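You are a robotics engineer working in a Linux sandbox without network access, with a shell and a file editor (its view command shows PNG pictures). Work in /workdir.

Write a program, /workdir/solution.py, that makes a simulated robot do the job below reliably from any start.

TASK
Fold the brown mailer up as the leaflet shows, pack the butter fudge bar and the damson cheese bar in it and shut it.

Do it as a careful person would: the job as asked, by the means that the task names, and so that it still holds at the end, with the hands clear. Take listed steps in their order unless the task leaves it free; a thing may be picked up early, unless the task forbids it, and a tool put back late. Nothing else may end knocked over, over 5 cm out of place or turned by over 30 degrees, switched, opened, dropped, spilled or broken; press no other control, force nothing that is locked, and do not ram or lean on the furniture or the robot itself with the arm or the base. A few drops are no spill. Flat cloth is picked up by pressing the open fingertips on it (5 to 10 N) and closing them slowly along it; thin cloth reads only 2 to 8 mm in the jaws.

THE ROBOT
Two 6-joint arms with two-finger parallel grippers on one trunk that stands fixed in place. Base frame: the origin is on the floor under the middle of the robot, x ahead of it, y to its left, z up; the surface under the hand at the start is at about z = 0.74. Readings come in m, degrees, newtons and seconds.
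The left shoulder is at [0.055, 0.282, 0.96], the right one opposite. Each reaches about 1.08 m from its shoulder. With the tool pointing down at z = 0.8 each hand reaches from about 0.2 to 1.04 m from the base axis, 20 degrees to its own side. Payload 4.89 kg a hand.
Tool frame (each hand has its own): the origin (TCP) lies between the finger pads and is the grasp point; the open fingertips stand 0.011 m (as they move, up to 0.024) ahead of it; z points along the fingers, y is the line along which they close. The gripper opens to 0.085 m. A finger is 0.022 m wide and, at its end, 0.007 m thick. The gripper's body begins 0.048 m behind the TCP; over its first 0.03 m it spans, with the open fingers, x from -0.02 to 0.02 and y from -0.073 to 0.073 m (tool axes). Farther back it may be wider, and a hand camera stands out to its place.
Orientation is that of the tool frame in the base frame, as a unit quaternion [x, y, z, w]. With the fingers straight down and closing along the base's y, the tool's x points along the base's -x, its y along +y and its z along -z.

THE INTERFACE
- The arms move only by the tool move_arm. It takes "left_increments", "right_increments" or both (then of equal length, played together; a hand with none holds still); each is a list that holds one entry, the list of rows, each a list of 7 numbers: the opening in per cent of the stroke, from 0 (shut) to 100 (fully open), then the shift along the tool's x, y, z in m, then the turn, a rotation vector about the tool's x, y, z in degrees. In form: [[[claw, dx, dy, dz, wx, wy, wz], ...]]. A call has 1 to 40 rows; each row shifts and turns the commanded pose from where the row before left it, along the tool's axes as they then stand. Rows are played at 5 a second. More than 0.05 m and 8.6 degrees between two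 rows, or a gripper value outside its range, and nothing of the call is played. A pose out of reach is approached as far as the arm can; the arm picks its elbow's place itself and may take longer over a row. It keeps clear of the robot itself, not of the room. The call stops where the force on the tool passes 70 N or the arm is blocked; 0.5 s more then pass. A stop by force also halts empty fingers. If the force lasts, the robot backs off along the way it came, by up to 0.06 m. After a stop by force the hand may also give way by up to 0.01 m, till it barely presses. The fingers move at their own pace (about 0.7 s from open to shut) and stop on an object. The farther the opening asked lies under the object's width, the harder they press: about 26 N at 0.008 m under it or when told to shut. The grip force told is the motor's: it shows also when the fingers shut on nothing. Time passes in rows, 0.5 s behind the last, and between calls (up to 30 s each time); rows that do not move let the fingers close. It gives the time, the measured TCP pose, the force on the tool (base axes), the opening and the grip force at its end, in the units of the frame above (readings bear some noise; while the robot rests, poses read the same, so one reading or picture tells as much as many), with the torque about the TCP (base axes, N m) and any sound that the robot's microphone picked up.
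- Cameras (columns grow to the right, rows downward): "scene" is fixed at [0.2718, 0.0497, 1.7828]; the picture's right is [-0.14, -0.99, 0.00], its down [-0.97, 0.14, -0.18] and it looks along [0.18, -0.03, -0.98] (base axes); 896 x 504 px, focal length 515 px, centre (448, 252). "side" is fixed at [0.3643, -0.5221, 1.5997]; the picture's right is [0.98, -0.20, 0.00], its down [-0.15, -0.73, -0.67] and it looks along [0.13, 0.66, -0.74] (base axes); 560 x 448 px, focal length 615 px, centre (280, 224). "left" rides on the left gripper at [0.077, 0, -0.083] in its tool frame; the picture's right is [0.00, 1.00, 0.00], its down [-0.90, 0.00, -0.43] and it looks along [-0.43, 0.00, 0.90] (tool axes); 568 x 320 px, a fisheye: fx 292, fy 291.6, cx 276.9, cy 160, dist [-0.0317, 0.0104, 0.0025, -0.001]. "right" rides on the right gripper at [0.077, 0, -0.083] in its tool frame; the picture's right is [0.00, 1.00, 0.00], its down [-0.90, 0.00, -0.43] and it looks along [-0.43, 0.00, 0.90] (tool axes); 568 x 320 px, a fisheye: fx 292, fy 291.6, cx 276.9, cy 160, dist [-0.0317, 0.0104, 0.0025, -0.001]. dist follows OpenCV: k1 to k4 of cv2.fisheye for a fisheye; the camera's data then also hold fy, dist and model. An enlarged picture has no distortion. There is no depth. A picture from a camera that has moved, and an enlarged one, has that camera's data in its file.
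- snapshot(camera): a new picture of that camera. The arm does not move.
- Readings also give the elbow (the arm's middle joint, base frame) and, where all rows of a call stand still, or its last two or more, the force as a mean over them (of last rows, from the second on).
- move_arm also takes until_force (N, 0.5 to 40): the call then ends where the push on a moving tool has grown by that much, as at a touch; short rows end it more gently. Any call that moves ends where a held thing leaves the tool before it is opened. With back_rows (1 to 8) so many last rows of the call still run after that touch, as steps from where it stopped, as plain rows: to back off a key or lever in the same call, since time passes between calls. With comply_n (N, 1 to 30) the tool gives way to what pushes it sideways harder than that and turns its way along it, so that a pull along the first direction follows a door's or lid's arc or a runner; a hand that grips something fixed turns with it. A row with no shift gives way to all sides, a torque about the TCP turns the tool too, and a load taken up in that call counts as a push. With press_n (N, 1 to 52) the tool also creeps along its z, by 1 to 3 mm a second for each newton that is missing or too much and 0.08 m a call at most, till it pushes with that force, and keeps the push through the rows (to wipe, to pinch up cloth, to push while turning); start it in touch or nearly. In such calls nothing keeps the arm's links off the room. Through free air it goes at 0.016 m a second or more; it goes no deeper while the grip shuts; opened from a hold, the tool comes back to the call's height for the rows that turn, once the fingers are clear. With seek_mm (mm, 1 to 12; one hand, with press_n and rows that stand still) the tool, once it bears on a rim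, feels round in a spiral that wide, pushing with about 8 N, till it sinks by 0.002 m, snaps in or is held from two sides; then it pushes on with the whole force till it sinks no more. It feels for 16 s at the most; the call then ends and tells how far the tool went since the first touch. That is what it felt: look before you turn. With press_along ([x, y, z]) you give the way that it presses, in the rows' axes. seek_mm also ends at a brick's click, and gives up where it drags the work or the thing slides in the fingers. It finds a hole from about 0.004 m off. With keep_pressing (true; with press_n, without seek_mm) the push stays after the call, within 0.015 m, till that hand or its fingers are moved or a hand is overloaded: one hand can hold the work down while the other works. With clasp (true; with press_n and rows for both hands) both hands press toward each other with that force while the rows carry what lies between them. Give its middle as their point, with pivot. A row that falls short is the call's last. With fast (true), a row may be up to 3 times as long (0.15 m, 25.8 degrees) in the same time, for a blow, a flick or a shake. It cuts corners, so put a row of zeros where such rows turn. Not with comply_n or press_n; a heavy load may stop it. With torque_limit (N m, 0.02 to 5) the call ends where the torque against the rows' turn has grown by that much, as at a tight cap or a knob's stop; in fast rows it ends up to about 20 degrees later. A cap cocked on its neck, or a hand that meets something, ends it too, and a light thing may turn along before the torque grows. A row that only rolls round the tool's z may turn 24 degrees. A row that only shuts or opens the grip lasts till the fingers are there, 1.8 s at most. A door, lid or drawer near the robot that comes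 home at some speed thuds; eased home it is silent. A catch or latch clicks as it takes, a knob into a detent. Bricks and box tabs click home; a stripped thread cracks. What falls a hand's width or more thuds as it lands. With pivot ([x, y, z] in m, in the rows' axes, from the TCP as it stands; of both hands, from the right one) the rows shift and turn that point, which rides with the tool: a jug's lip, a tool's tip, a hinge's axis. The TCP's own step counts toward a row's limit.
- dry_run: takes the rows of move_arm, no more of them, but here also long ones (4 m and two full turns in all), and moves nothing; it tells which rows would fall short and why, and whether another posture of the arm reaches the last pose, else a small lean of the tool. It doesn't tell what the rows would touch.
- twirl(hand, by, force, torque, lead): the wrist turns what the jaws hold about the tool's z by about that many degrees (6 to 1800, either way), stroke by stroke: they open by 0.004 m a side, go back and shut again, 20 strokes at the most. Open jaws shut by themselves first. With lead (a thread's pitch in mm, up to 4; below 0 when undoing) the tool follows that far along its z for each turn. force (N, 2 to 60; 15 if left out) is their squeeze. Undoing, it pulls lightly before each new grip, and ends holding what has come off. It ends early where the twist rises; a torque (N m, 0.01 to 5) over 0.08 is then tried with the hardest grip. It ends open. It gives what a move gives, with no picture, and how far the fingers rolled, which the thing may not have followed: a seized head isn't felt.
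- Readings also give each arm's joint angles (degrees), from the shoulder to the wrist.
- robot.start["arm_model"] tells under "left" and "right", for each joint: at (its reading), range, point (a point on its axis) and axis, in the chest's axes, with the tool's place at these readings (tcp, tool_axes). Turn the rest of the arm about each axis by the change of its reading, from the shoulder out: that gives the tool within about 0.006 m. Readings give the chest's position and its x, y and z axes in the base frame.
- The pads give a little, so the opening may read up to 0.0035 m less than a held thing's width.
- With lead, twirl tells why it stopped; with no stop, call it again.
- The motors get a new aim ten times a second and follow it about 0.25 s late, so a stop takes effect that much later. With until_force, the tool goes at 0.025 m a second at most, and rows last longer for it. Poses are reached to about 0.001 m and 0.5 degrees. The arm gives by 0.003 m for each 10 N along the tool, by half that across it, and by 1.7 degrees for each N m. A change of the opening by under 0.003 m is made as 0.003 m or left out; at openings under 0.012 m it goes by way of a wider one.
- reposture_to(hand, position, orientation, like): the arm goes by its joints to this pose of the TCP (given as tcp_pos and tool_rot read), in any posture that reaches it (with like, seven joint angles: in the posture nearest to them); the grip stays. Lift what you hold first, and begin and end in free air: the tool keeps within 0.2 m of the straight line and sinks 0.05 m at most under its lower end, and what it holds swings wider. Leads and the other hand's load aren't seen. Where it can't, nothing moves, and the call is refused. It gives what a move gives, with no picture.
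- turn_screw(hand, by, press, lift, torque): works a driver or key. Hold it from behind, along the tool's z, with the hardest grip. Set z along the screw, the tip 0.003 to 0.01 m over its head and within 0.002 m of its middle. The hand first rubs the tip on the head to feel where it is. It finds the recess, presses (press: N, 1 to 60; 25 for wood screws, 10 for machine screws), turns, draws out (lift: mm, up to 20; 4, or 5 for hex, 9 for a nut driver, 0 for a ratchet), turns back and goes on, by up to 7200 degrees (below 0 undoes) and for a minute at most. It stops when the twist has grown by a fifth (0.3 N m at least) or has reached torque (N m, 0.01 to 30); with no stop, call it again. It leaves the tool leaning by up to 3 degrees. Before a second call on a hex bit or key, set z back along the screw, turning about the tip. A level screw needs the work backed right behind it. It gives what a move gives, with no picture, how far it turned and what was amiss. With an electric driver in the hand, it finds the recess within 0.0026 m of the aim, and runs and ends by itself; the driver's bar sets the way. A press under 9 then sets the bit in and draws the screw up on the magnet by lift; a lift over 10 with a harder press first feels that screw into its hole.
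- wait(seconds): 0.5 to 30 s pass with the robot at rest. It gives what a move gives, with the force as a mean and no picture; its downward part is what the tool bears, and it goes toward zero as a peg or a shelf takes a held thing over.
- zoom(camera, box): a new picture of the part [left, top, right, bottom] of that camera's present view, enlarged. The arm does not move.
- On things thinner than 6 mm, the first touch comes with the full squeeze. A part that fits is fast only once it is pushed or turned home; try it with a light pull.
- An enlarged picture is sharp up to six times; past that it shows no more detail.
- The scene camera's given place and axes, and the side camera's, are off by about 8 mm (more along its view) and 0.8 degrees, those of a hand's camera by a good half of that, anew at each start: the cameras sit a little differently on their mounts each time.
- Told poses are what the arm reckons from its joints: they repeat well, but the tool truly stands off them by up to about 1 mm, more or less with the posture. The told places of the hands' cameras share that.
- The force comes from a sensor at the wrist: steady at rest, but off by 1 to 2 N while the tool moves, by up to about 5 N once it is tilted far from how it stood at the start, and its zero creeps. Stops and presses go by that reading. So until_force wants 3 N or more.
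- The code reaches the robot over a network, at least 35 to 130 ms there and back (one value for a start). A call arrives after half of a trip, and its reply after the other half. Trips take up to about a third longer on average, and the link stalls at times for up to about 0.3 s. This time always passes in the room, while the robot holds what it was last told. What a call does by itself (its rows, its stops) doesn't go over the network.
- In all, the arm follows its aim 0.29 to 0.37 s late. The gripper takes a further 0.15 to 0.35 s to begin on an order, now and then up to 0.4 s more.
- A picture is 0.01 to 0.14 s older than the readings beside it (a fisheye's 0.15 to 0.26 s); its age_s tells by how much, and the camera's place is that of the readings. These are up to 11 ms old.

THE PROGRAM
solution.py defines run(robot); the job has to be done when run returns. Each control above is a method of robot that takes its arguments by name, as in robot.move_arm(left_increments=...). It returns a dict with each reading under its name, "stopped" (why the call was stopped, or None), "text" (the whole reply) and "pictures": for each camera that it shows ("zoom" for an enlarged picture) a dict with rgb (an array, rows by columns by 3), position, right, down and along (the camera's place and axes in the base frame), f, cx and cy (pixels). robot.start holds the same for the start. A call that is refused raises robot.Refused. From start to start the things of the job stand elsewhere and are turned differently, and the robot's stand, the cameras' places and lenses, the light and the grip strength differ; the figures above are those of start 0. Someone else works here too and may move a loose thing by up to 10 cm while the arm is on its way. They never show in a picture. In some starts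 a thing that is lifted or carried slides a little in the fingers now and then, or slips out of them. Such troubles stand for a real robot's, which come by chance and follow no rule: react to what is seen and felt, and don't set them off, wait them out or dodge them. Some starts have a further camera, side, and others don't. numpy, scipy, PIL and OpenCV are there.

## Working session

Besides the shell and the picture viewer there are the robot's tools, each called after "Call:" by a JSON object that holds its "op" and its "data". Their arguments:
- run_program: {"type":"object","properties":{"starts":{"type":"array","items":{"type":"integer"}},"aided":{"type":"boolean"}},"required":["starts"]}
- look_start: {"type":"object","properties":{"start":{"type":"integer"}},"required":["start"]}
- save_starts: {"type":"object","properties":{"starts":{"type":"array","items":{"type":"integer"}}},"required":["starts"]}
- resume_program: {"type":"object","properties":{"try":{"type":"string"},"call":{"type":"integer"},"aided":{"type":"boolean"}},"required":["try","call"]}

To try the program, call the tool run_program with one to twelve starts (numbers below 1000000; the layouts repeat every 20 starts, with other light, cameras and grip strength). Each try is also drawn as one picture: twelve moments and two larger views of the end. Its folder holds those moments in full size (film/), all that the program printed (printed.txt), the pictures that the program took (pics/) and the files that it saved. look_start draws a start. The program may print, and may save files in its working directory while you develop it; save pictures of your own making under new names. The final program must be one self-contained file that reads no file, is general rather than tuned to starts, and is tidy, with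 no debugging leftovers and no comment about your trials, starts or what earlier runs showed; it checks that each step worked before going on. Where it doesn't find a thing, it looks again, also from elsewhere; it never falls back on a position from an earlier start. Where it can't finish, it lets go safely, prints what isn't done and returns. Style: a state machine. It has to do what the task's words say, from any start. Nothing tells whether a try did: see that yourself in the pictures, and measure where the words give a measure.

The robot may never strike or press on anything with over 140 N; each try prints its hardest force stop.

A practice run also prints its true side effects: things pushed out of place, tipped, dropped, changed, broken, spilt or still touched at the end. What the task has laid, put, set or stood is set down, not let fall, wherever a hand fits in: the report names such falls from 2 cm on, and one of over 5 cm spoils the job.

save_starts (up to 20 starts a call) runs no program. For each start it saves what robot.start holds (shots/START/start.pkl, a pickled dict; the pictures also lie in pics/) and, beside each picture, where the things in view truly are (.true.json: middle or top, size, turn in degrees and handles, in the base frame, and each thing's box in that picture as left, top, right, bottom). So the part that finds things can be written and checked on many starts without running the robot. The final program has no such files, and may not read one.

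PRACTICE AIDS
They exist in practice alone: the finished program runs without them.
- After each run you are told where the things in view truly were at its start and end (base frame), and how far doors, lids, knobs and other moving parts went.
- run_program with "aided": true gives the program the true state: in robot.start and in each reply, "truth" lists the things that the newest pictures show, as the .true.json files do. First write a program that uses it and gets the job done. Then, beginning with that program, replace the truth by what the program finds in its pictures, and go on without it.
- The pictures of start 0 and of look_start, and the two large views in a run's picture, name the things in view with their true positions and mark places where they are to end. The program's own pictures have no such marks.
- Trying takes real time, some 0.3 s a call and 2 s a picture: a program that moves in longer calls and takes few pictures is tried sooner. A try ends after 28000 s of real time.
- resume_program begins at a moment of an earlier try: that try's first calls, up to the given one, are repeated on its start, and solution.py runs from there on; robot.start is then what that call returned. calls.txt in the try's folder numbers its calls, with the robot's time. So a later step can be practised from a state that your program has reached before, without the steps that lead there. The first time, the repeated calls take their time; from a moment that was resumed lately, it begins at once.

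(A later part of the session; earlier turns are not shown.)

```bash
cd /workdir; ls; ls dev; cat dev/core.py
```

```text
dev
l.sh
last.sh
mk.sh
pics
runs
shots
solution.py
start0
core.py
dbg.py
e1.py
e2.py
e3.py
e4.py
e5.py
e6.py
e7.py
e8.py
fold.py
fold_old.py
lib0.py
lib1.py
loc.py
rect.py
rect2.py
sim.py
t1.py
t2.py
t3.py
tr.py
import collections

import cv2
import numpy as np
from scipy import ndimage, optimize
from scipy.spatial.transform import Rotation

# Lengths are in millimetres, angles in degrees and forces in newtons.
TABLE = 740.0
STROKE = 85.0
STIFFNESS = 2.5
LEFT, RIGHT = -1, 1
NAME = {LEFT: "left", RIGHT: "right"}
UP = np.array([0.0, 0.0, 1.0])

Pose = collections.namedtuple("Pose", "pos rot gap")


class Failed(Exception):
    """A step did not do what it should."""


def sin(angle):
    return np.sin(np.radians(angle))


def cos(angle):
    return np.cos(np.radians(angle))


def wrap(angle):
    return (angle + 180.0) % 360.0 - 180.0


def norm(vector):
    return float(np.linalg.norm(vector))


def turn(rotvec):
    return cv2.Rodrigues(np.radians(np.asarray(rotvec, float)))[0]


def turn_between(a, b):
    return np.degrees(Rotation.from_matrix(a.T @ b).as_rotvec())


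def sweep(first, last, step):
    return np.linspace(first, last, int(np.ceil(abs(last - first) / step)) + 1)


def tool(camera, lean=(0, 0)):
    """Fingers down, the camera side facing a heading, the body leaning toward the two level axes."""
    x = np.array([cos(camera), sin(camera), 0.0])
    return turn([-lean[1], lean[0], 0]) @ np.column_stack([x, np.cross(-UP, x), -UP])


def finger_reach(gap):
    """How far the fingertips stand ahead of the TCP at this opening."""
    return 57.2 * np.sqrt(1 - ((gap / 2 - 5.6) / 57.5) ** 2) - 33.5


class Frame:
    """A level frame on the table."""

    def __init__(self, x, y, yaw, z=TABLE):
        self.origin = np.array([x, y, z], float)
        self.yaw = float(yaw)
        self.axes = turn([0, 0, yaw])

    def world(self, point):
        return self.origin + np.asarray(point, float) @ self.axes.T

    def local(self, point):
        return (np.asarray(point, float) - self.origin) @ self.axes

    def pose(self, point, rot, gap=0.0, offset=(0, 0, 0)):
        """The pose that puts the spot at `offset` (tool axes) from between the fingertips on `point`."""
        rot = self.axes @ rot
        return Pose(self.world(point) - rot @ (np.add(offset, UP * finger_reach(gap))), rot, gap)


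class Rig:
    """Turns lists of poses into rows and keeps track of the commanded pose of each hand."""

    def __init__(self, robot):
        self.robot = robot
        self.reply = robot.start
        self.aim = {hand: self.measured(hand) for hand in NAME}

    def reading(self, hand, name):
        return np.array(self.reply[f"{NAME[hand]}_{name}"], float)

    def measured(self, hand):
        rot = Rotation.from_quat(self.reading(hand, "tool_rot")).as_matrix()
        return Pose(self.reading(hand, "tcp_pos") * 1000, rot, float(self.reading(hand, "opening")) * 1000)

    def tip(self, hand):
        pose = self.measured(hand)
        return pose.pos + pose.rot[:, 2] * finger_reach(pose.gap)

    def force(self, hand):
        return self.reading(hand, "contact_force")

    def shifted(self, hand, shift, gap=None):
        pose = self.aim[hand]
        return Pose(pose.pos + shift, pose.rot, pose.gap if gap is None else gap)

    def move(self, paths, step=35.0, **options):
        """Play each hand's list of poses, leg by leg together. Returns why it stopped, or None."""
        rows = {hand: [] for hand in paths}
        for leg in range(max(map(len, paths.values()))):
            goals = {hand: path[min(leg, len(path) - 1)] for hand, path in paths.items()}
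            turns = {hand: turn_between(self.aim[hand].rot, goal.rot) for hand, goal in goals.items()}
            count = max(max(norm(goal.pos - self.aim[hand].pos) / step, norm(turns[hand]) / 8.4, 1)
                        for hand, goal in goals.items())
            count = int(np.ceil(count))
            for hand, goal in goals.items():
                rot, spin = self.aim[hand].rot, turns[hand] / count
                shift = (goal.pos - self.aim[hand].pos) / count / 1000
                claw = float(np.clip(goal.gap / STROKE * 100, 0, 100))
                for _ in range(count):
                    rows[hand].append([claw, *(rot.T @ shift).tolist(), *spin.tolist()])
                    rot = rot @ turn(spin)
                self.aim[hand] = goal
        for first in range(0, len(next(iter(rows.values()))), 40):
            calls = {f"{NAME[hand]}_increments": [rows[hand][first:first + 40]] for hand in rows}
            self.reply = self.robot.move_arm(**calls, **options)
            if self.reply["stopped"]:
                break
        for hand in NAME:
            now, aim, load = self.measured(hand), self.aim[hand], self.force(hand)
            twist = 1.2 + 2.5 * norm(self.reading(hand, "ft_torque"))
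            if self.reply["stopped"] or norm(turn_between(now.rot, aim.rot)) > twist:
                aim = now._replace(gap=aim.gap)
            loaded = now.pos - load / STIFFNESS
            if norm(loaded - aim.pos) > 2.2 + 0.15 * norm(load) or hand in paths and "press_n" in options:
                aim = aim._replace(pos=loaded)
            self.aim[hand] = aim
        return self.reply["stopped"]

    def press(self, hand, path, direction, force, **options):
        """Play the path while the hand pushes along `direction` with this force."""
        along = (self.aim[hand].rot.T @ direction).tolist()
        return self.move({hand: path}, press_n=float(force), press_along=along, **options)

    def touch(self, hand, shift, force=4.0):
        """Creep along `shift` until something is felt."""
        return self.move({hand: [self.shifted(hand, shift)]}, step=3.0, until_force=force)
```

```bash
cd /workdir; cat dev/fold.py; cat dev/e6.py; cat dev/dbg.py; cat mk.sh last.sh l.sh
```

```text
FRONT, BACK = -1, 1
FINGER = np.array([(x * a, y * b, z) for x, y, z in ((11, 6.5, 0), (7.5, 13, -6)) for a in (1, -1) for b in (1, -1)])
PRY_GAP = 40.0
def quiet(f):
    def g(*a,**k):
        q=Dbg.quiet; Dbg.quiet=True; r=f(*a,**k); Dbg.quiet=q; return r
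    return g
def outward(side, lean=0, lean_v=0): return tool(90-90*side,(side*lean,lean_v))
def against(box, point, normal, rot):
    normal=np.asarray(normal,float)
    return box.pose(np.add(point,normal*np.max(-FINGER@rot.T@normal)),rot)
@quiet
def hold(rig, hand, box, spot, rot, gap, force=42, above=90):
    rig.move({hand:[box.pose((*spot,above),rot,gap),box.pose((*spot,18),rot,gap)]})
    rig.touch(hand,-UP*22,5)
    rig.press(hand,[rig.aim[hand]]*8,-UP,force,keep_pressing=True)
@quiet
def let_go(rig,hand,up=55):
    rig.move({hand:[rig.shifted(hand,UP*18),rig.shifted(hand,UP*up)]})
class Flap:
    """A panel that turns about a level hinge; `out` points from the hinge to its flat free end."""
    def __init__(s,box,out,hinge,along,hand=RIGHT):
        s.box=box; s.out=np.array([*out,0.]); s.hinge=hinge; s.along=np.array([along*abs(out[1]),along*abs(out[0]),0.])
        s.camera=90-90*hand if out[1] else -90; s.floor=0.
    def point(s,r,a): return s.along+s.out*(s.hinge+r*cos(a))+UP*(s.floor+1.5+r*sin(a))
    def normal(s,a): return s.out*sin(a)-UP*cos(a)
    def rot(s,lean): return tool(s.camera,s.out[:2]*lean)
    def pad(s,r,a,lean=7,gap=PRY_GAP,dz=0):
        rot=s.rot(lean); return s.box.pose(s.point(r,a)+1.5*s.normal(a)+UP*dz,rot,gap,(0,np.sign(rot[:,1]@s.out)*gap/2,0))
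    def behind(s,point,a,lean,depth,gap=PRY_GAP):
        """The far pad against the edge at `point` of a panel standing at a, its tip `depth` past that edge."""
        rot=s.rot(lean); up=max(a,90-lean)
        return s.box.pose(point+1.5*s.normal(a)-s.out-depth*(s.out*cos(up)+UP*sin(up)),rot,gap,(0,np.sign(rot[:,1]@s.out)*gap/2,0))
    def where(s,pose,gap=PRY_GAP):
        y=pose.rot[:,1]*np.sign(pose.rot[:,1]@s.box.axes@s.out); p=s.box.local(pose.pos+y*gap/2+pose.rot[:,2]*finger_reach(gap))
        return p@s.out,p[2]
    def face(s,r,a,lean=0): return against(s.box,s.point(r,a)+1.5*s.normal(a),s.normal(a),s.rot(lean))
def pry(rig,hand,f,length,push=14,top=42):
    inward=-f.box.axes@f.out
    q=Dbg.quiet; Dbg.quiet=True
    rig.move({hand:[f.pad(length+8,0,dz=30),f.pad(length+8,0,dz=7)]})
    zero=-rig.force(hand)@inward
    rig.touch(hand,-UP*13,3)
    f.floor=f.where(rig.measured(hand))[1]
    Dbg.quiet=q
    rig.press(hand,[rig.shifted(hand,inward*6-UP*.8)]*8,inward,push+zero)
    f.hinge=f.where(rig.measured(hand))[0]-length
    r=f.where(rig.aim[hand])[0]-f.hinge; f.floor=f.where(rig.measured(hand))[1]-.3
    print('   edge',round(f.hinge+length,1),'floor',round(f.floor,1),'zero',round(zero,1))
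    rig.press(hand,[f.pad(r,a) for a in sweep(0,24,4)[1:]],inward,push+zero)
    rig.move({hand:[f.pad(r,a) for a in sweep(28,top,5)]})
    rig.move({hand:[f.pad(length+3,top*.9),f.pad(length+10,top*.6,11),f.pad(length+10,12,15),f.pad(length+2,3,15)]})
def overbend(rig,hand,f,peak,arm=47):
    at=lambda a:f.face(arm/-cos(a),a)
    rig.move({hand:[at(a) for a in sweep(137,peak,3)]+[at(peak)]*2})
    for _ in range(3):
        miss=rig.measured(hand).pos-at(peak).pos
        if miss[2]<1.5 or rig.force(hand)[2]>42: break
        rig.move({hand:[rig.shifted(hand,-np.clip(miss,-5,5))]*3})
def front_up(rig,B):
    f=Flap(B,(0,-1),59,30); H=outward(LEFT,20)
    rig.move({LEFT:[B.pose((-30,70,110),H,85)],RIGHT:[f.pad(80,0,dz=100)]})
    hold(rig,LEFT,B,(-30,70),H,85,48)
    pry(rig,RIGHT,f,67)
    rig.move({RIGHT:[f.behind(f.point(67,a),a,15,np.interp(a,[65,95],[8,15])) for a in sweep(10,100,6)]})
    rig.move({RIGHT:[f.pad(r,a,15) for r,a in((54,80),(60,60),(74,42),(90,36),(110,50))]})
def pinched(f,t,depth,a,b,gap=0):
    """Tool on the end flap, which stands at b, while the panels before it stand at a."""
    p=f.point(t.hinge-f.hinge,a)+depth*(f.out*cos(b)+UP*sin(b))
    return f.box.pose(p,f.rot(90-b),gap)
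def back_up(rig,B):
    f=Flap(B,(0,1),59,25); t=Flap(B,(0,1),241,25); H=outward(LEFT,20); b=68; d=38
    let_go(rig,LEFT,50)
    rig.move({RIGHT:[B.pose((170,-60,120),f.rot(0),40),B.pose((170,200,120),f.rot(0),40),f.pad(251,0,dz=90)]})
    hold(rig,LEFT,B,(-30,180),H,85,above=45)
    pry(rig,RIGHT,t,62); f.floor=t.floor; f.hinge=t.hinge-182
    rig.move({RIGHT:[t.behind(t.point(62,a),a,np.interp(a,[45,b],[15,90-b]),8) for a in sweep(10,b,6)]+[t.pad(r,b,90-b) for r in(48,d+2)]})
    rig.move({RIGHT:[t.pad(d+1,b,90-b,20)]*4+[pinched(f,t,d,0,b)]*6})
    let_go(rig,LEFT,70); H=outward(LEFT,25)
    hold(rig,LEFT,B,(-190,0),H,85,above=70)
    for a0,a1 in((0,20),(20,50),(50,90),(90,132)):
        rig.move({RIGHT:[pinched(f,t,d,a,np.interp(a,[30,90],[b,90])) for a in sweep(a0,a1,4)[1:]]})
    rig.move({RIGHT:[pinched(f,t,d,a,90) for a in sweep(132,70,6)]+[pinched(f,t,d,70,90,40)]*5+[pinched(f,t,d+45,70,90,40)]})
    return f
def back_over(rig,B,f,peak):
    rig.move({RIGHT:[f.pad(280,58,0,0),f.pad(270,47,0,0),f.face(226,44,15)]})
    rig.move({RIGHT:[f.face(222,a,15) for a in sweep(48,100,4)]})
    rig.move({RIGHT:[f.face(r,a,12) for r,a in zip(np.linspace(215,140,8),np.linspace(105,131,8))]+[f.face(r,a,l) for r,a,l in((110,132,10),(85,132,5),(60,132,0))]},step=15)
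    overbend(rig,RIGHT,f,peak)
    rig.move({RIGHT:[f.face(r,a,l) for r,a,l in((60,135,0),(90,130,10),(140,122,15),(190,108,15),(220,95,15),(225,80,15),(245,68,15))]+[B.pose((60,150,290),f.rot(0)),B.pose((230,100,280),f.rot(0))]})
def front_over(rig,B,peak):
    f=Flap(B,(0,-1),59,25)
    rig.move({RIGHT:[B.pose((230,-140,200),f.rot(0)),B.pose((25,-150,110),f.rot(0)),B.pose((25,-150,16),f.rot(10))]})
    rig.move({RIGHT:[B.pose(f.point(66,a)+f.out*13-UP*18,f.rot(np.interp(a,[30,90],[10,0]))) for a in sweep(30,90,10)]+[f.face(np.interp(a,[110,135],[44,52]),a) for a in sweep(98,130,8)]})
    overbend(rig,RIGHT,f,peak)
    rig.move({RIGHT:[f.face(np.interp(a,[110,150],[42,50]),a) for a in sweep(150,70,8)]+[B.pose((40,-115,100),f.rot(0))]})
def ear(rig,B,side,end,peak):
    def at(a,r=44 if end==BACK else 40):
        lean=(side*np.interp(a,[50,150],[50,0]), -np.interp(a,[30,120],[0,24])) if end==BACK else (side*np.interp(a,[125,160],[32,18]),np.interp(a,[110,150],[0,8]))
        d=np.array([side*cos(a),-end*sin(a),0]); n=np.array([side*sin(a),end*cos(a),0])
        return against(B,np.array([side*90,end*59,np.interp(a,[50,130],[13,11])])+d*r+n*1.5,n,tool(-90,lean))
    start=B.pose((side*128,end*135,13),B.axes.T@at(0).rot)
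    up=lambda p,d:p._replace(pos=p.pos-p.rot[:,2]*d)
    rig.move({side:[up(start,120),up(start,30)]})
    rig.move({side:[start]+[at(a) for a in sweep(0,peak,10)]+[at(peak)]*2},step=12)
    rig.move({side:[at(a) for a in sweep(peak,60,12)]+[up(at(60),110)]},step=20)
def ears(rig,B,side,peak):
    rig.move({side:[B.pose((side*230,-80,150),tool(-90)),B.pose((side*240,120,150),tool(-90,(side*30,0)))]})
    ear(rig,B,side,BACK,peak); ear(rig,B,side,FRONT,peak)
    peek(rig,'ears')
def hold_panel(rig,B,hand):
    H=outward(hand,25)
    rig.move({hand:[B.pose((hand*210,-10,130),H,85)]})
    hold(rig,hand,B,(hand*190,0),H,85,above=70)
def hold_base(rig,B,hand):
    H=outward(hand,20)
    rig.move({hand:[B.pose((hand*160,-14,130),H),B.pose((hand*70,-14,110),H)]})
    hold(rig,hand,B,(hand*35,-14),H,0,36,above=60)
def square(rig,B,hand):
    f=Flap(B,(0,-1),59,hand*25,hand); k=Flap(B,(0,1),59,hand*25,hand)
    rig.move({hand:[B.pose((hand*200,-130,130),f.rot(0)),B.pose((hand*25,-125,100),f.rot(0)),f.face(50,45)]})
    rig.move({hand:[f.face(45,a) for a in sweep(55,92,6)]+[f.face(45,92)]*2+[f.face(45,a) for a in sweep(90,70,5)]},step=10)
    rig.move({hand:[B.pose((hand*25,-115,100),f.rot(0)),B.pose((hand*220,-100,200),f.rot(0)),B.pose((hand*220,190,215),k.rot(0)),k.face(222,56,10)]})
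    rig.move({hand:[k.face(222,a,10) for a in sweep(60,98,4)]+[k.face(222,a,10) for a in sweep(96,74,4)]+[k.face(265,72,10),B.pose((hand*230,100,280),f.rot(0))]})
def wall(rig,B,side):
    f=Flap(B,(side,0),93.2,0); t=Flap(B,(side,0),165,0)
    rig.move({side:[f.pad(146,0,dz=110)]})
    pry(rig,side,t,67.5,12,52); f.floor=t.floor; f.hinge=t.hinge-71.8
    def at(a):
        b=np.interp(a,[0,88],[42,55])+a
        return t.behind(f.point(71.8,a)+67.5*(f.out*cos(b)+UP*sin(b)),b,np.interp(a,[30,80],[15,22]),np.interp(a,[10,50],[8,16]))
    rig.move({side:[t.behind(t.point(67.5,a),a,15,8) for a in sweep(10,42,6)]})
    for a0,a1 in((0,20),(20,50),(50,86)): rig.move({side:[at(a) for a in sweep(a0,a1,4)[1:]]})
    rig.move({side:[f.pad(118,a,20) for a in sweep(96,56,8)]+[f.pad(130,42,15),f.pad(155,32,15),f.pad(175,40,15)]})
def roll(rig,B,side):
    D=tool(-90)
    def b(u,z,gap): return B.pose((side*u,-6,z),D,gap,(0,side*gap/2,0))
    rig.move({side:[b(255,125,62),b(250,50,62)]+[b(106+114*cos(a),114*sin(a),62) for a in sweep(26,106,8)]})
    rig.move({side:[b(90-46*cos(a),70+46*sin(a),62) for a in sweep(60,0,10)]})
    rig.move({side:[b(u,z,g) for u,z,g in((44,60,60),(46,50,54),(50,42,46),(55,35,41),(61,29,35),(67,25,29))]})
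    for u,g in((74,22),(79,17),(82,14),(84,0)):
        rig.move({side:[b(min(u,84) if g else 90,24,g)]*3})
    peek(rig,'pinch')
    rig.move({side:[B.pose((side*90,-6,24),D,30)]*5+[B.pose((side*90,-6,110),D,30)]})

def run(robot):
    rig=Rig(robot); B=Dbg.B=Frame(483,-24,-85); Dbg.P=robot.start['pictures']
    front_up(rig,B); f=back_up(rig,B); back_over(rig,B,f,159); front_over(rig,B,159)
    B=true_frame(peek(rig,'walls') or rig.reply)
    ears(rig,B,RIGHT,160); hold_panel(rig,B,RIGHT); let_go(rig,LEFT,110)
    ears(rig,B,LEFT,160); square(rig,B,LEFT)
    B=true_frame(peek(rig,'square') or rig.reply)
    let_go(rig,RIGHT,110); hold_base(rig,B,RIGHT)
    wall(rig,B,LEFT)
    peek(rig,'wall',(-90,0,40),'side')
    roll(rig,B,LEFT)
    peek(rig,'rolled',(-60,0,40),'side')
    peek(rig,'rolled',(-60,0,40))

# ---- dev logging
np.set_printoptions(precision=1, suppress=True, linewidth=200)
class Dbg: B=None; n=0; T={}; quiet=False; verbose=False; P={}
def truth(r):
    for t in r.get('truth',[]): Dbg.T[t['name'].replace('brown mailer ','')]=t
    return {t['name'].replace('brown mailer ',''):t for t in r.get('truth',[])}
def short(r):
    T=truth(r); B=Dbg.B
    ab=lambda n:''.join(w[0] for w in n.split()).upper()
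    o=' '.join(ab(n)+f"{t['now']:.0f}" for n,t in sorted(T.items()) if 'now' in t and abs(t['now'])>1.5)
    if 'brown mailer' in T and B:
        t=T['brown mailer']; c=B.local(np.array(t['centre'])*1000); o+=f" @{c[0]:.0f},{c[1]:.0f},{c[2]:.0f} y{wrap(t['yaw']-B.yaw):.0f}"+(f" t{t['tilt']}" if t['tilt'] else '')
    return o
_move=Rig.move
def _logged(s,paths,*a,**k):
    want={h:p[-1] for h,p in paths.items()}
    st=_move(s,paths,*a,**k); B=Dbg.B; f=lambda v:','.join(f'{x:.0f}' for x in v); Dbg.n+=1
    if B is None or (Dbg.quiet and not (st and not k.get('until_force'))): return st
    o=f"{s.reply['time']:.0f}s"
    for h in NAME:
        if h not in paths: o+=f' [{NAME[h][0]}F{s.force(h)[2]:.0f}]' if norm(s.force(h))>3 else ''; continue
        m=s.measured(h); e=B.axes.T@(m.pos-s.aim[h].pos); F=B.axes.T@s.force(h)
        o+=f" {NAME[h][0]}({f(B.local(s.tip(h)))})"+(f" e{f(e)}" if norm(e)>1.6 else '')+(' F'+','.join(f'{x:.1f}' for x in F) if norm(F)>1.3 else '')+(f" o{m.gap:.0f}" if m.gap>1 else '')
    if Dbg.verbose or (st and not k.get('until_force')) or (not st and any(w in s.reply['text'] for w in('reach','short','measured one'))): print('   TEXT',' / '.join(l for l in s.reply['text'].split('\n') if not l.startswith(('left_','right_','time','chest')))[:700])
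    if st: o+=' STOP '+('touch' if 'as much as was asked' in st or st=='touch' else st[:150])
    snd=[l for l in s.reply.get('text','').split('\n') if 'sound' in l.lower() or 'heard' in l.lower()]
    print(o,'|',short(s.reply),*snd,' '.join(f'{k}={v:.0f}' for k,v in s.reply.get('hits',{}).items() if not('_pad' in k and 'table' not in k and k.count('_pad')==1 and v<25)))
    return st
Rig.move=_logged
def peek(rig,name=None,uvz=(0,0,40),cam='scene',w=110):
    if not hasattr(rig.robot,'zoom'): return
    if cam not in Dbg.P: Dbg.P.update(rig.robot.snapshot(camera=cam)['pictures'])
    P=Dbg.P[cam]; d=Dbg.B.world(uvz)/1000-P['position']; x=P['cx']+P['f']*(d@P['right'])/(d@P['along']); y=P['cy']+P['f']*(d@P['down'])/(d@P['along'])
    H,W=P['rgb'].shape[:2]; h=w*H/W
    r=rig.robot.zoom(camera=cam,box=[int(max(0,x-w)),int(max(0,y-h)),int(min(W,x+w)),int(min(H,y+h))])
    print('  peek',name,short(r)); return r
def true_frame(r=None):
    if r is not None: truth(r)
    t=Dbg.T['brown mailer']; yaw=t['yaw']
    Dbg.B=Frame(t['centre'][0]*1000,t['centre'][1]*1000,yaw); return Dbg.B
#!/bin/sh
cd /workdir/dev && cat core.py dbg.py "$@" > ../solution.py
#!/bin/bash
date; cd /workdir; d=$(ls -d runs/* | tail -1); echo $d; cut -c1-${1:-250} $d/printed.txt
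#!/bin/sh
# l.sh files [python kwargs] [film args]
cd /workdir; python3 -c "
import sys; sys.path.insert(0,'dev'); import loc
S=loc.go('$1',(.483,-.024),-85,bars=((.5,.42,0),(.5,-.45,0)),**dict($2))
a=[$3]
if a: S.film('pics/f.png',a[0],min(a[1],S.d.time),8,at=(.483+(a[5] if len(a)>5 else 0),-.024+(a[6] if len(a)>6 else 0),.82),span=a[4],views=((a[2],a[3]),))
" | cut -c1-200
```

```bash
cd /workdir; ./mk.sh fold.py e6.py
```

```text
(no output)
```

Call:
{"op": "run_program", "data": {"starts": [11], "aided": true}}

```text
start 11: the program ran to its end; ended at 258 s after 105 calls; force stops 0; side effects: sweet box is still touched; picture: runs/021_start11/film.png
truly, at the start (base frame, m): brown mailer middle [0.483, -0.024, 0.741], turned -85.0 degrees; butter fudge bar middle [0.408, 0.266, 0.75], turned -41.0 degrees; brown mailer inside top [0.487, -0.024, 0.743], turned -85.0 degrees; damson cheese bar middle [0.669, -0.449, 0.75], turned 62.0 degrees; brown mailer left back ear middle [0.563, 0.1, 0.741], turned to 0.0 degrees (shut 90.0, open 0.0); brown mailer left wall top middle [0.468, 0.139, 0.741], turned to 0.0 degrees (shut 90.0, open 0.0); brown mailer left inner wall middle [0.465, 0.175, 0.741], turned to 0.0 degrees (shut 90.0, open 0.0); brown mailer left outer wall middle [0.472, 0.102, 0.741], turned to -0.0 degrees (shut 90.0, open 0.0); brown mailer left lid wing middle [0.656, 0.099, 0.741], turned to 0.0 degrees (shut 90.0, open 0.0); brown mailer left front ear middle [0.382, 0.083, 0.741], turned to -0.0 degrees (shut 90.0, open 0.0); brown mailer back wall middle [0.575, -0.016, 0.741], turned to -0.0 degrees (shut 90.0, open 0.0); brown mailer right inner wall middle [0.502, -0.224, 0.741], turned to 0.0 degrees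 (shut 90.0, open 0.0); brown mailer lid middle [0.666, -0.008, 0.741], turned to -0.0 degrees (shut 90.0, open 0.0); brown mailer right wall top middle [0.498, -0.188, 0.741], turned to 0.0 degrees (shut 90.0, open 0.0); brown mailer right back ear middle [0.585, -0.132, 0.741], turned to 0.0 degrees (shut 90.0, open 0.0); brown mailer front wall middle [0.391, -0.033, 0.741], turned to 0.0 degrees (shut 90.0, open 0.0)
truly, at the end (base frame, m): brown mailer middle [0.482, -0.023, 0.741], turned -85.0 degrees; butter fudge bar middle [0.408, 0.266, 0.75], turned -41.0 degrees; brown mailer inside top [0.486, -0.022, 0.743], turned -85.0 degrees; damson cheese bar middle [0.669, -0.449, 0.75], turned 62.0 degrees; brown mailer right front ear middle [0.454, -0.118, 0.776], turned to 84.4 degrees (shut 90.0, open 0.0); brown mailer left inner wall middle [0.472, 0.084, 0.816], turned to 73.4 degrees (shut 90.0, open 0.0); brown mailer front wall middle [0.42, -0.029, 0.774], turned to 83.6 degrees (shut 90.0, open 0.0); brown mailer right back ear middle [0.525, -0.113, 0.775], turned to 80.4 degrees (shut 90.0, open 0.0); brown mailer left lid wing middle [0.534, 0.09, 0.866], turned to 0.3 degrees (shut 90.0, open 0.0); brown mailer back wall middle [0.542, -0.017, 0.775], turned to 88.0 degrees (shut 90.0, open 0.0); brown mailer right outer wall middle [0.494, -0.149, 0.742], turned to 0.0 degrees (shut 90.0, open 0.0); brown mailer left wall top middle [0.469, 0.113, 0.797], turned to 26.6 degrees (shut 90.0, open 0.0); brown mailer left front ear middle [0.437, 0.067, 0.776], turned to 82.4 degrees (shut 90.0, open 0.0); brown mailer left back ear middle [0.507, 0.072, 0.775], turned to 86.1 degrees (shut 90.0, open 0.0); brown mailer left outer wall middle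 [0.471, 0.091, 0.768], turned to 51.4 degrees (shut 90.0, open 0.0); brown mailer lid middle [0.544, -0.017, 0.866], turned to 1.5 degrees (shut 90.0, open 0.0)
truly, parts that move: brown mailer left back ear turns from 90 (shut) to 0 (open) degrees: 0 at the start, -52.3 to 158.5 on the way, 86.1 at the end; brown mailer left wall top turns from 90 (shut) to 0 (open) degrees: 0 at the start, -0.9 to 57 on the way, 26.6 at the end; brown mailer left inner wall turns from 90 (shut) to 0 (open) degrees: 0 at the start, 0 to 132.9 on the way, 73.4 at the end; brown mailer left outer wall turns from 90 (shut) to 0 (open) degrees: -0 at the start, -1 to 90.4 on the way, 51.4 at the end; brown mailer left lid wing turns from 90 (shut) to 0 (open) degrees: 0 at the start, 0 to 0.3 on the way, 0.3 at the end; brown mailer left front ear turns from 90 (shut) to 0 (open) degrees: -0 at the start, -72.5 to 156.1 on the way, 82.4 at the end; brown mailer back wall turns from 90 (shut) to 0 (open) degrees: -0 at the start, -0 to 156.1 on the way, 88 at the end; brown mailer right inner wall turns from 90 (shut) to 0 (open) degrees: 0 at the start, 0 to 0.4 on the way, 0.4 at the end
.4
226s l(-206,-1,30) e-2,-0,0 F-5.5,-0.9,0.6 o41 [rF35] | BW89 FW84 LBE86 LFE82 LIW12 LWT12 RBE80 RFE84 @0,0,1 y0 
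228s l(-186,-1,56) e-2,-0,2 F-7.5,-2.6,5.9 o41 [rF35] | BW89 FW84 LBE86 LFE82 LIW41 LWT12 RBE80 RFE84 @0,0,1 y0 
230s l(-214,-1,9) o40 [rF37] | BW89 FW84 LBE86 LFE82 LIW15 RBE80 RFE84 @0,0,1 y0 
232s l(-194,0,44) F-1.7,0.0,-0.2 o40 [rF36] | BW89 FW84 LBE86 LFE82 LIW31 LOW3 LWT8 RBE80 RFE84 @0,0,1 y0 
234s l(-167,-0,83) o40 [rF36] | BW89 FW84 LBE86 LFE82 LIW34 LOW22 LWT10 RBE80 RFE84 @0,0,1 y0 
236s l(-112,0,115) F-1.2,0.2,0.5 o40 [rF36] | BW89 FW84 LBE86 LFE82 LIW41 LOW48 LWT13 RBE80 RFE84 @0,0,1 y0 
238s l(-39,0,117) F0.5,0.4,1.2 o40 [rF36] | BW88 FW84 LFE90 LIW37 LOW90 LWT11 RBE80 RFE84 TF2 @0,0,1 y0 
241s l(-208,0,118) F1.0,0.3,-1.0 o40 [rF35] | BW88 FW84 LFE82 LIW19 RBE80 RFE84 @0,0,1 y0 
  peek wall BW88 FW84 LFE82 LIW19 RBE80 RFE84 @0,0,1 y0
245s l(-105,-6,110) o62 [rF36] | BW88 FW83 LBE90 LFE90 LIW30 LOW90 LWT8 RBE80 RFE84 @0,0,1 y0 
247s l(-74,-6,71) F-0.8,0.6,1.8 o62 [rF36] | BW88 FW83 LBE90 LFE90 LIW74 LOW90 LWT21 RBE80 RFE84 @0,0,1 y0 
   TEXT left joints allow a turn about the tool's z of: [200.0, -140.0] / stopped in row 6 (left hand): the held thing left the tool; the commanded pose is now the measured one
250s l(-80,-6,26) F0.2,2.8,-0.7 o29 [rF36] STOP stopped in row 6 (left hand): the held thing left the tool; the commanded pose is now the measured one | BW88 FW83 LBE90 LFE90 LIW133 LOW90 LWT20 RBE80 RFE84 @0,0,1 y0 
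   TEXT left joints allow a turn about the tool's z of: [200.0, -140.0] / stopped in row 3 (left hand): the held thing left the tool; the commanded pose is now the measured one
251s l(-85,-6,24) F2.5,-0.5,1.2 o22 [rF36] STOP stopped in row 3 (left hand): the held thing left the tool; the commanded pose is now the measured one | BW88 FW83 LBE90 LFE90 LIW128 LOW90 LWT35 RBE80 RFE84 @0,0,1 y0 
252s l(-86,-6,23) F4.5,0.7,-1.9 o17 [rF36] | BW88 FW83 LBE90 LFE90 LIW126 LOW90 LWT42 RBE80 RFE84 @0,0,1 y0 
254s l(-88,-6,23) F5.3,0.6,-0.2 o15 [rF36] | BW88 FW84 LBE90 LFE90 LIW125 LOW90 LWT47 RBE80 RFE84 @0,0,1 y0 
255s l(-90,-7,23) o9 [rF36] | BW88 FW84 LBE90 LFE90 LIW123 LOW90 LWT57 RBE80 RFE84 @0,0,1 y0 
  peek pinch BW88 FW84 LBE90 LFE90 LIW122 LOW90 LWT57 RBE80 RFE84 @0,0,1 y0
258s l(-90,-7,110) o30 [rF35] | BW88 FW84 LBE86 LFE82 LIW73 LOW51 LWT27 RBE80 RFE84 @0,0,1 y0 
  peek rolled BW88 FW84 LBE86 LFE82 LIW73 LOW51 LWT27 RBE80 RFE84 @0,0,1 y0
  peek rolled BW88 FW84 LBE86 LFE82 LIW73 LOW51 LWT27 RBE80 RFE84 @0,0,1 y0
```

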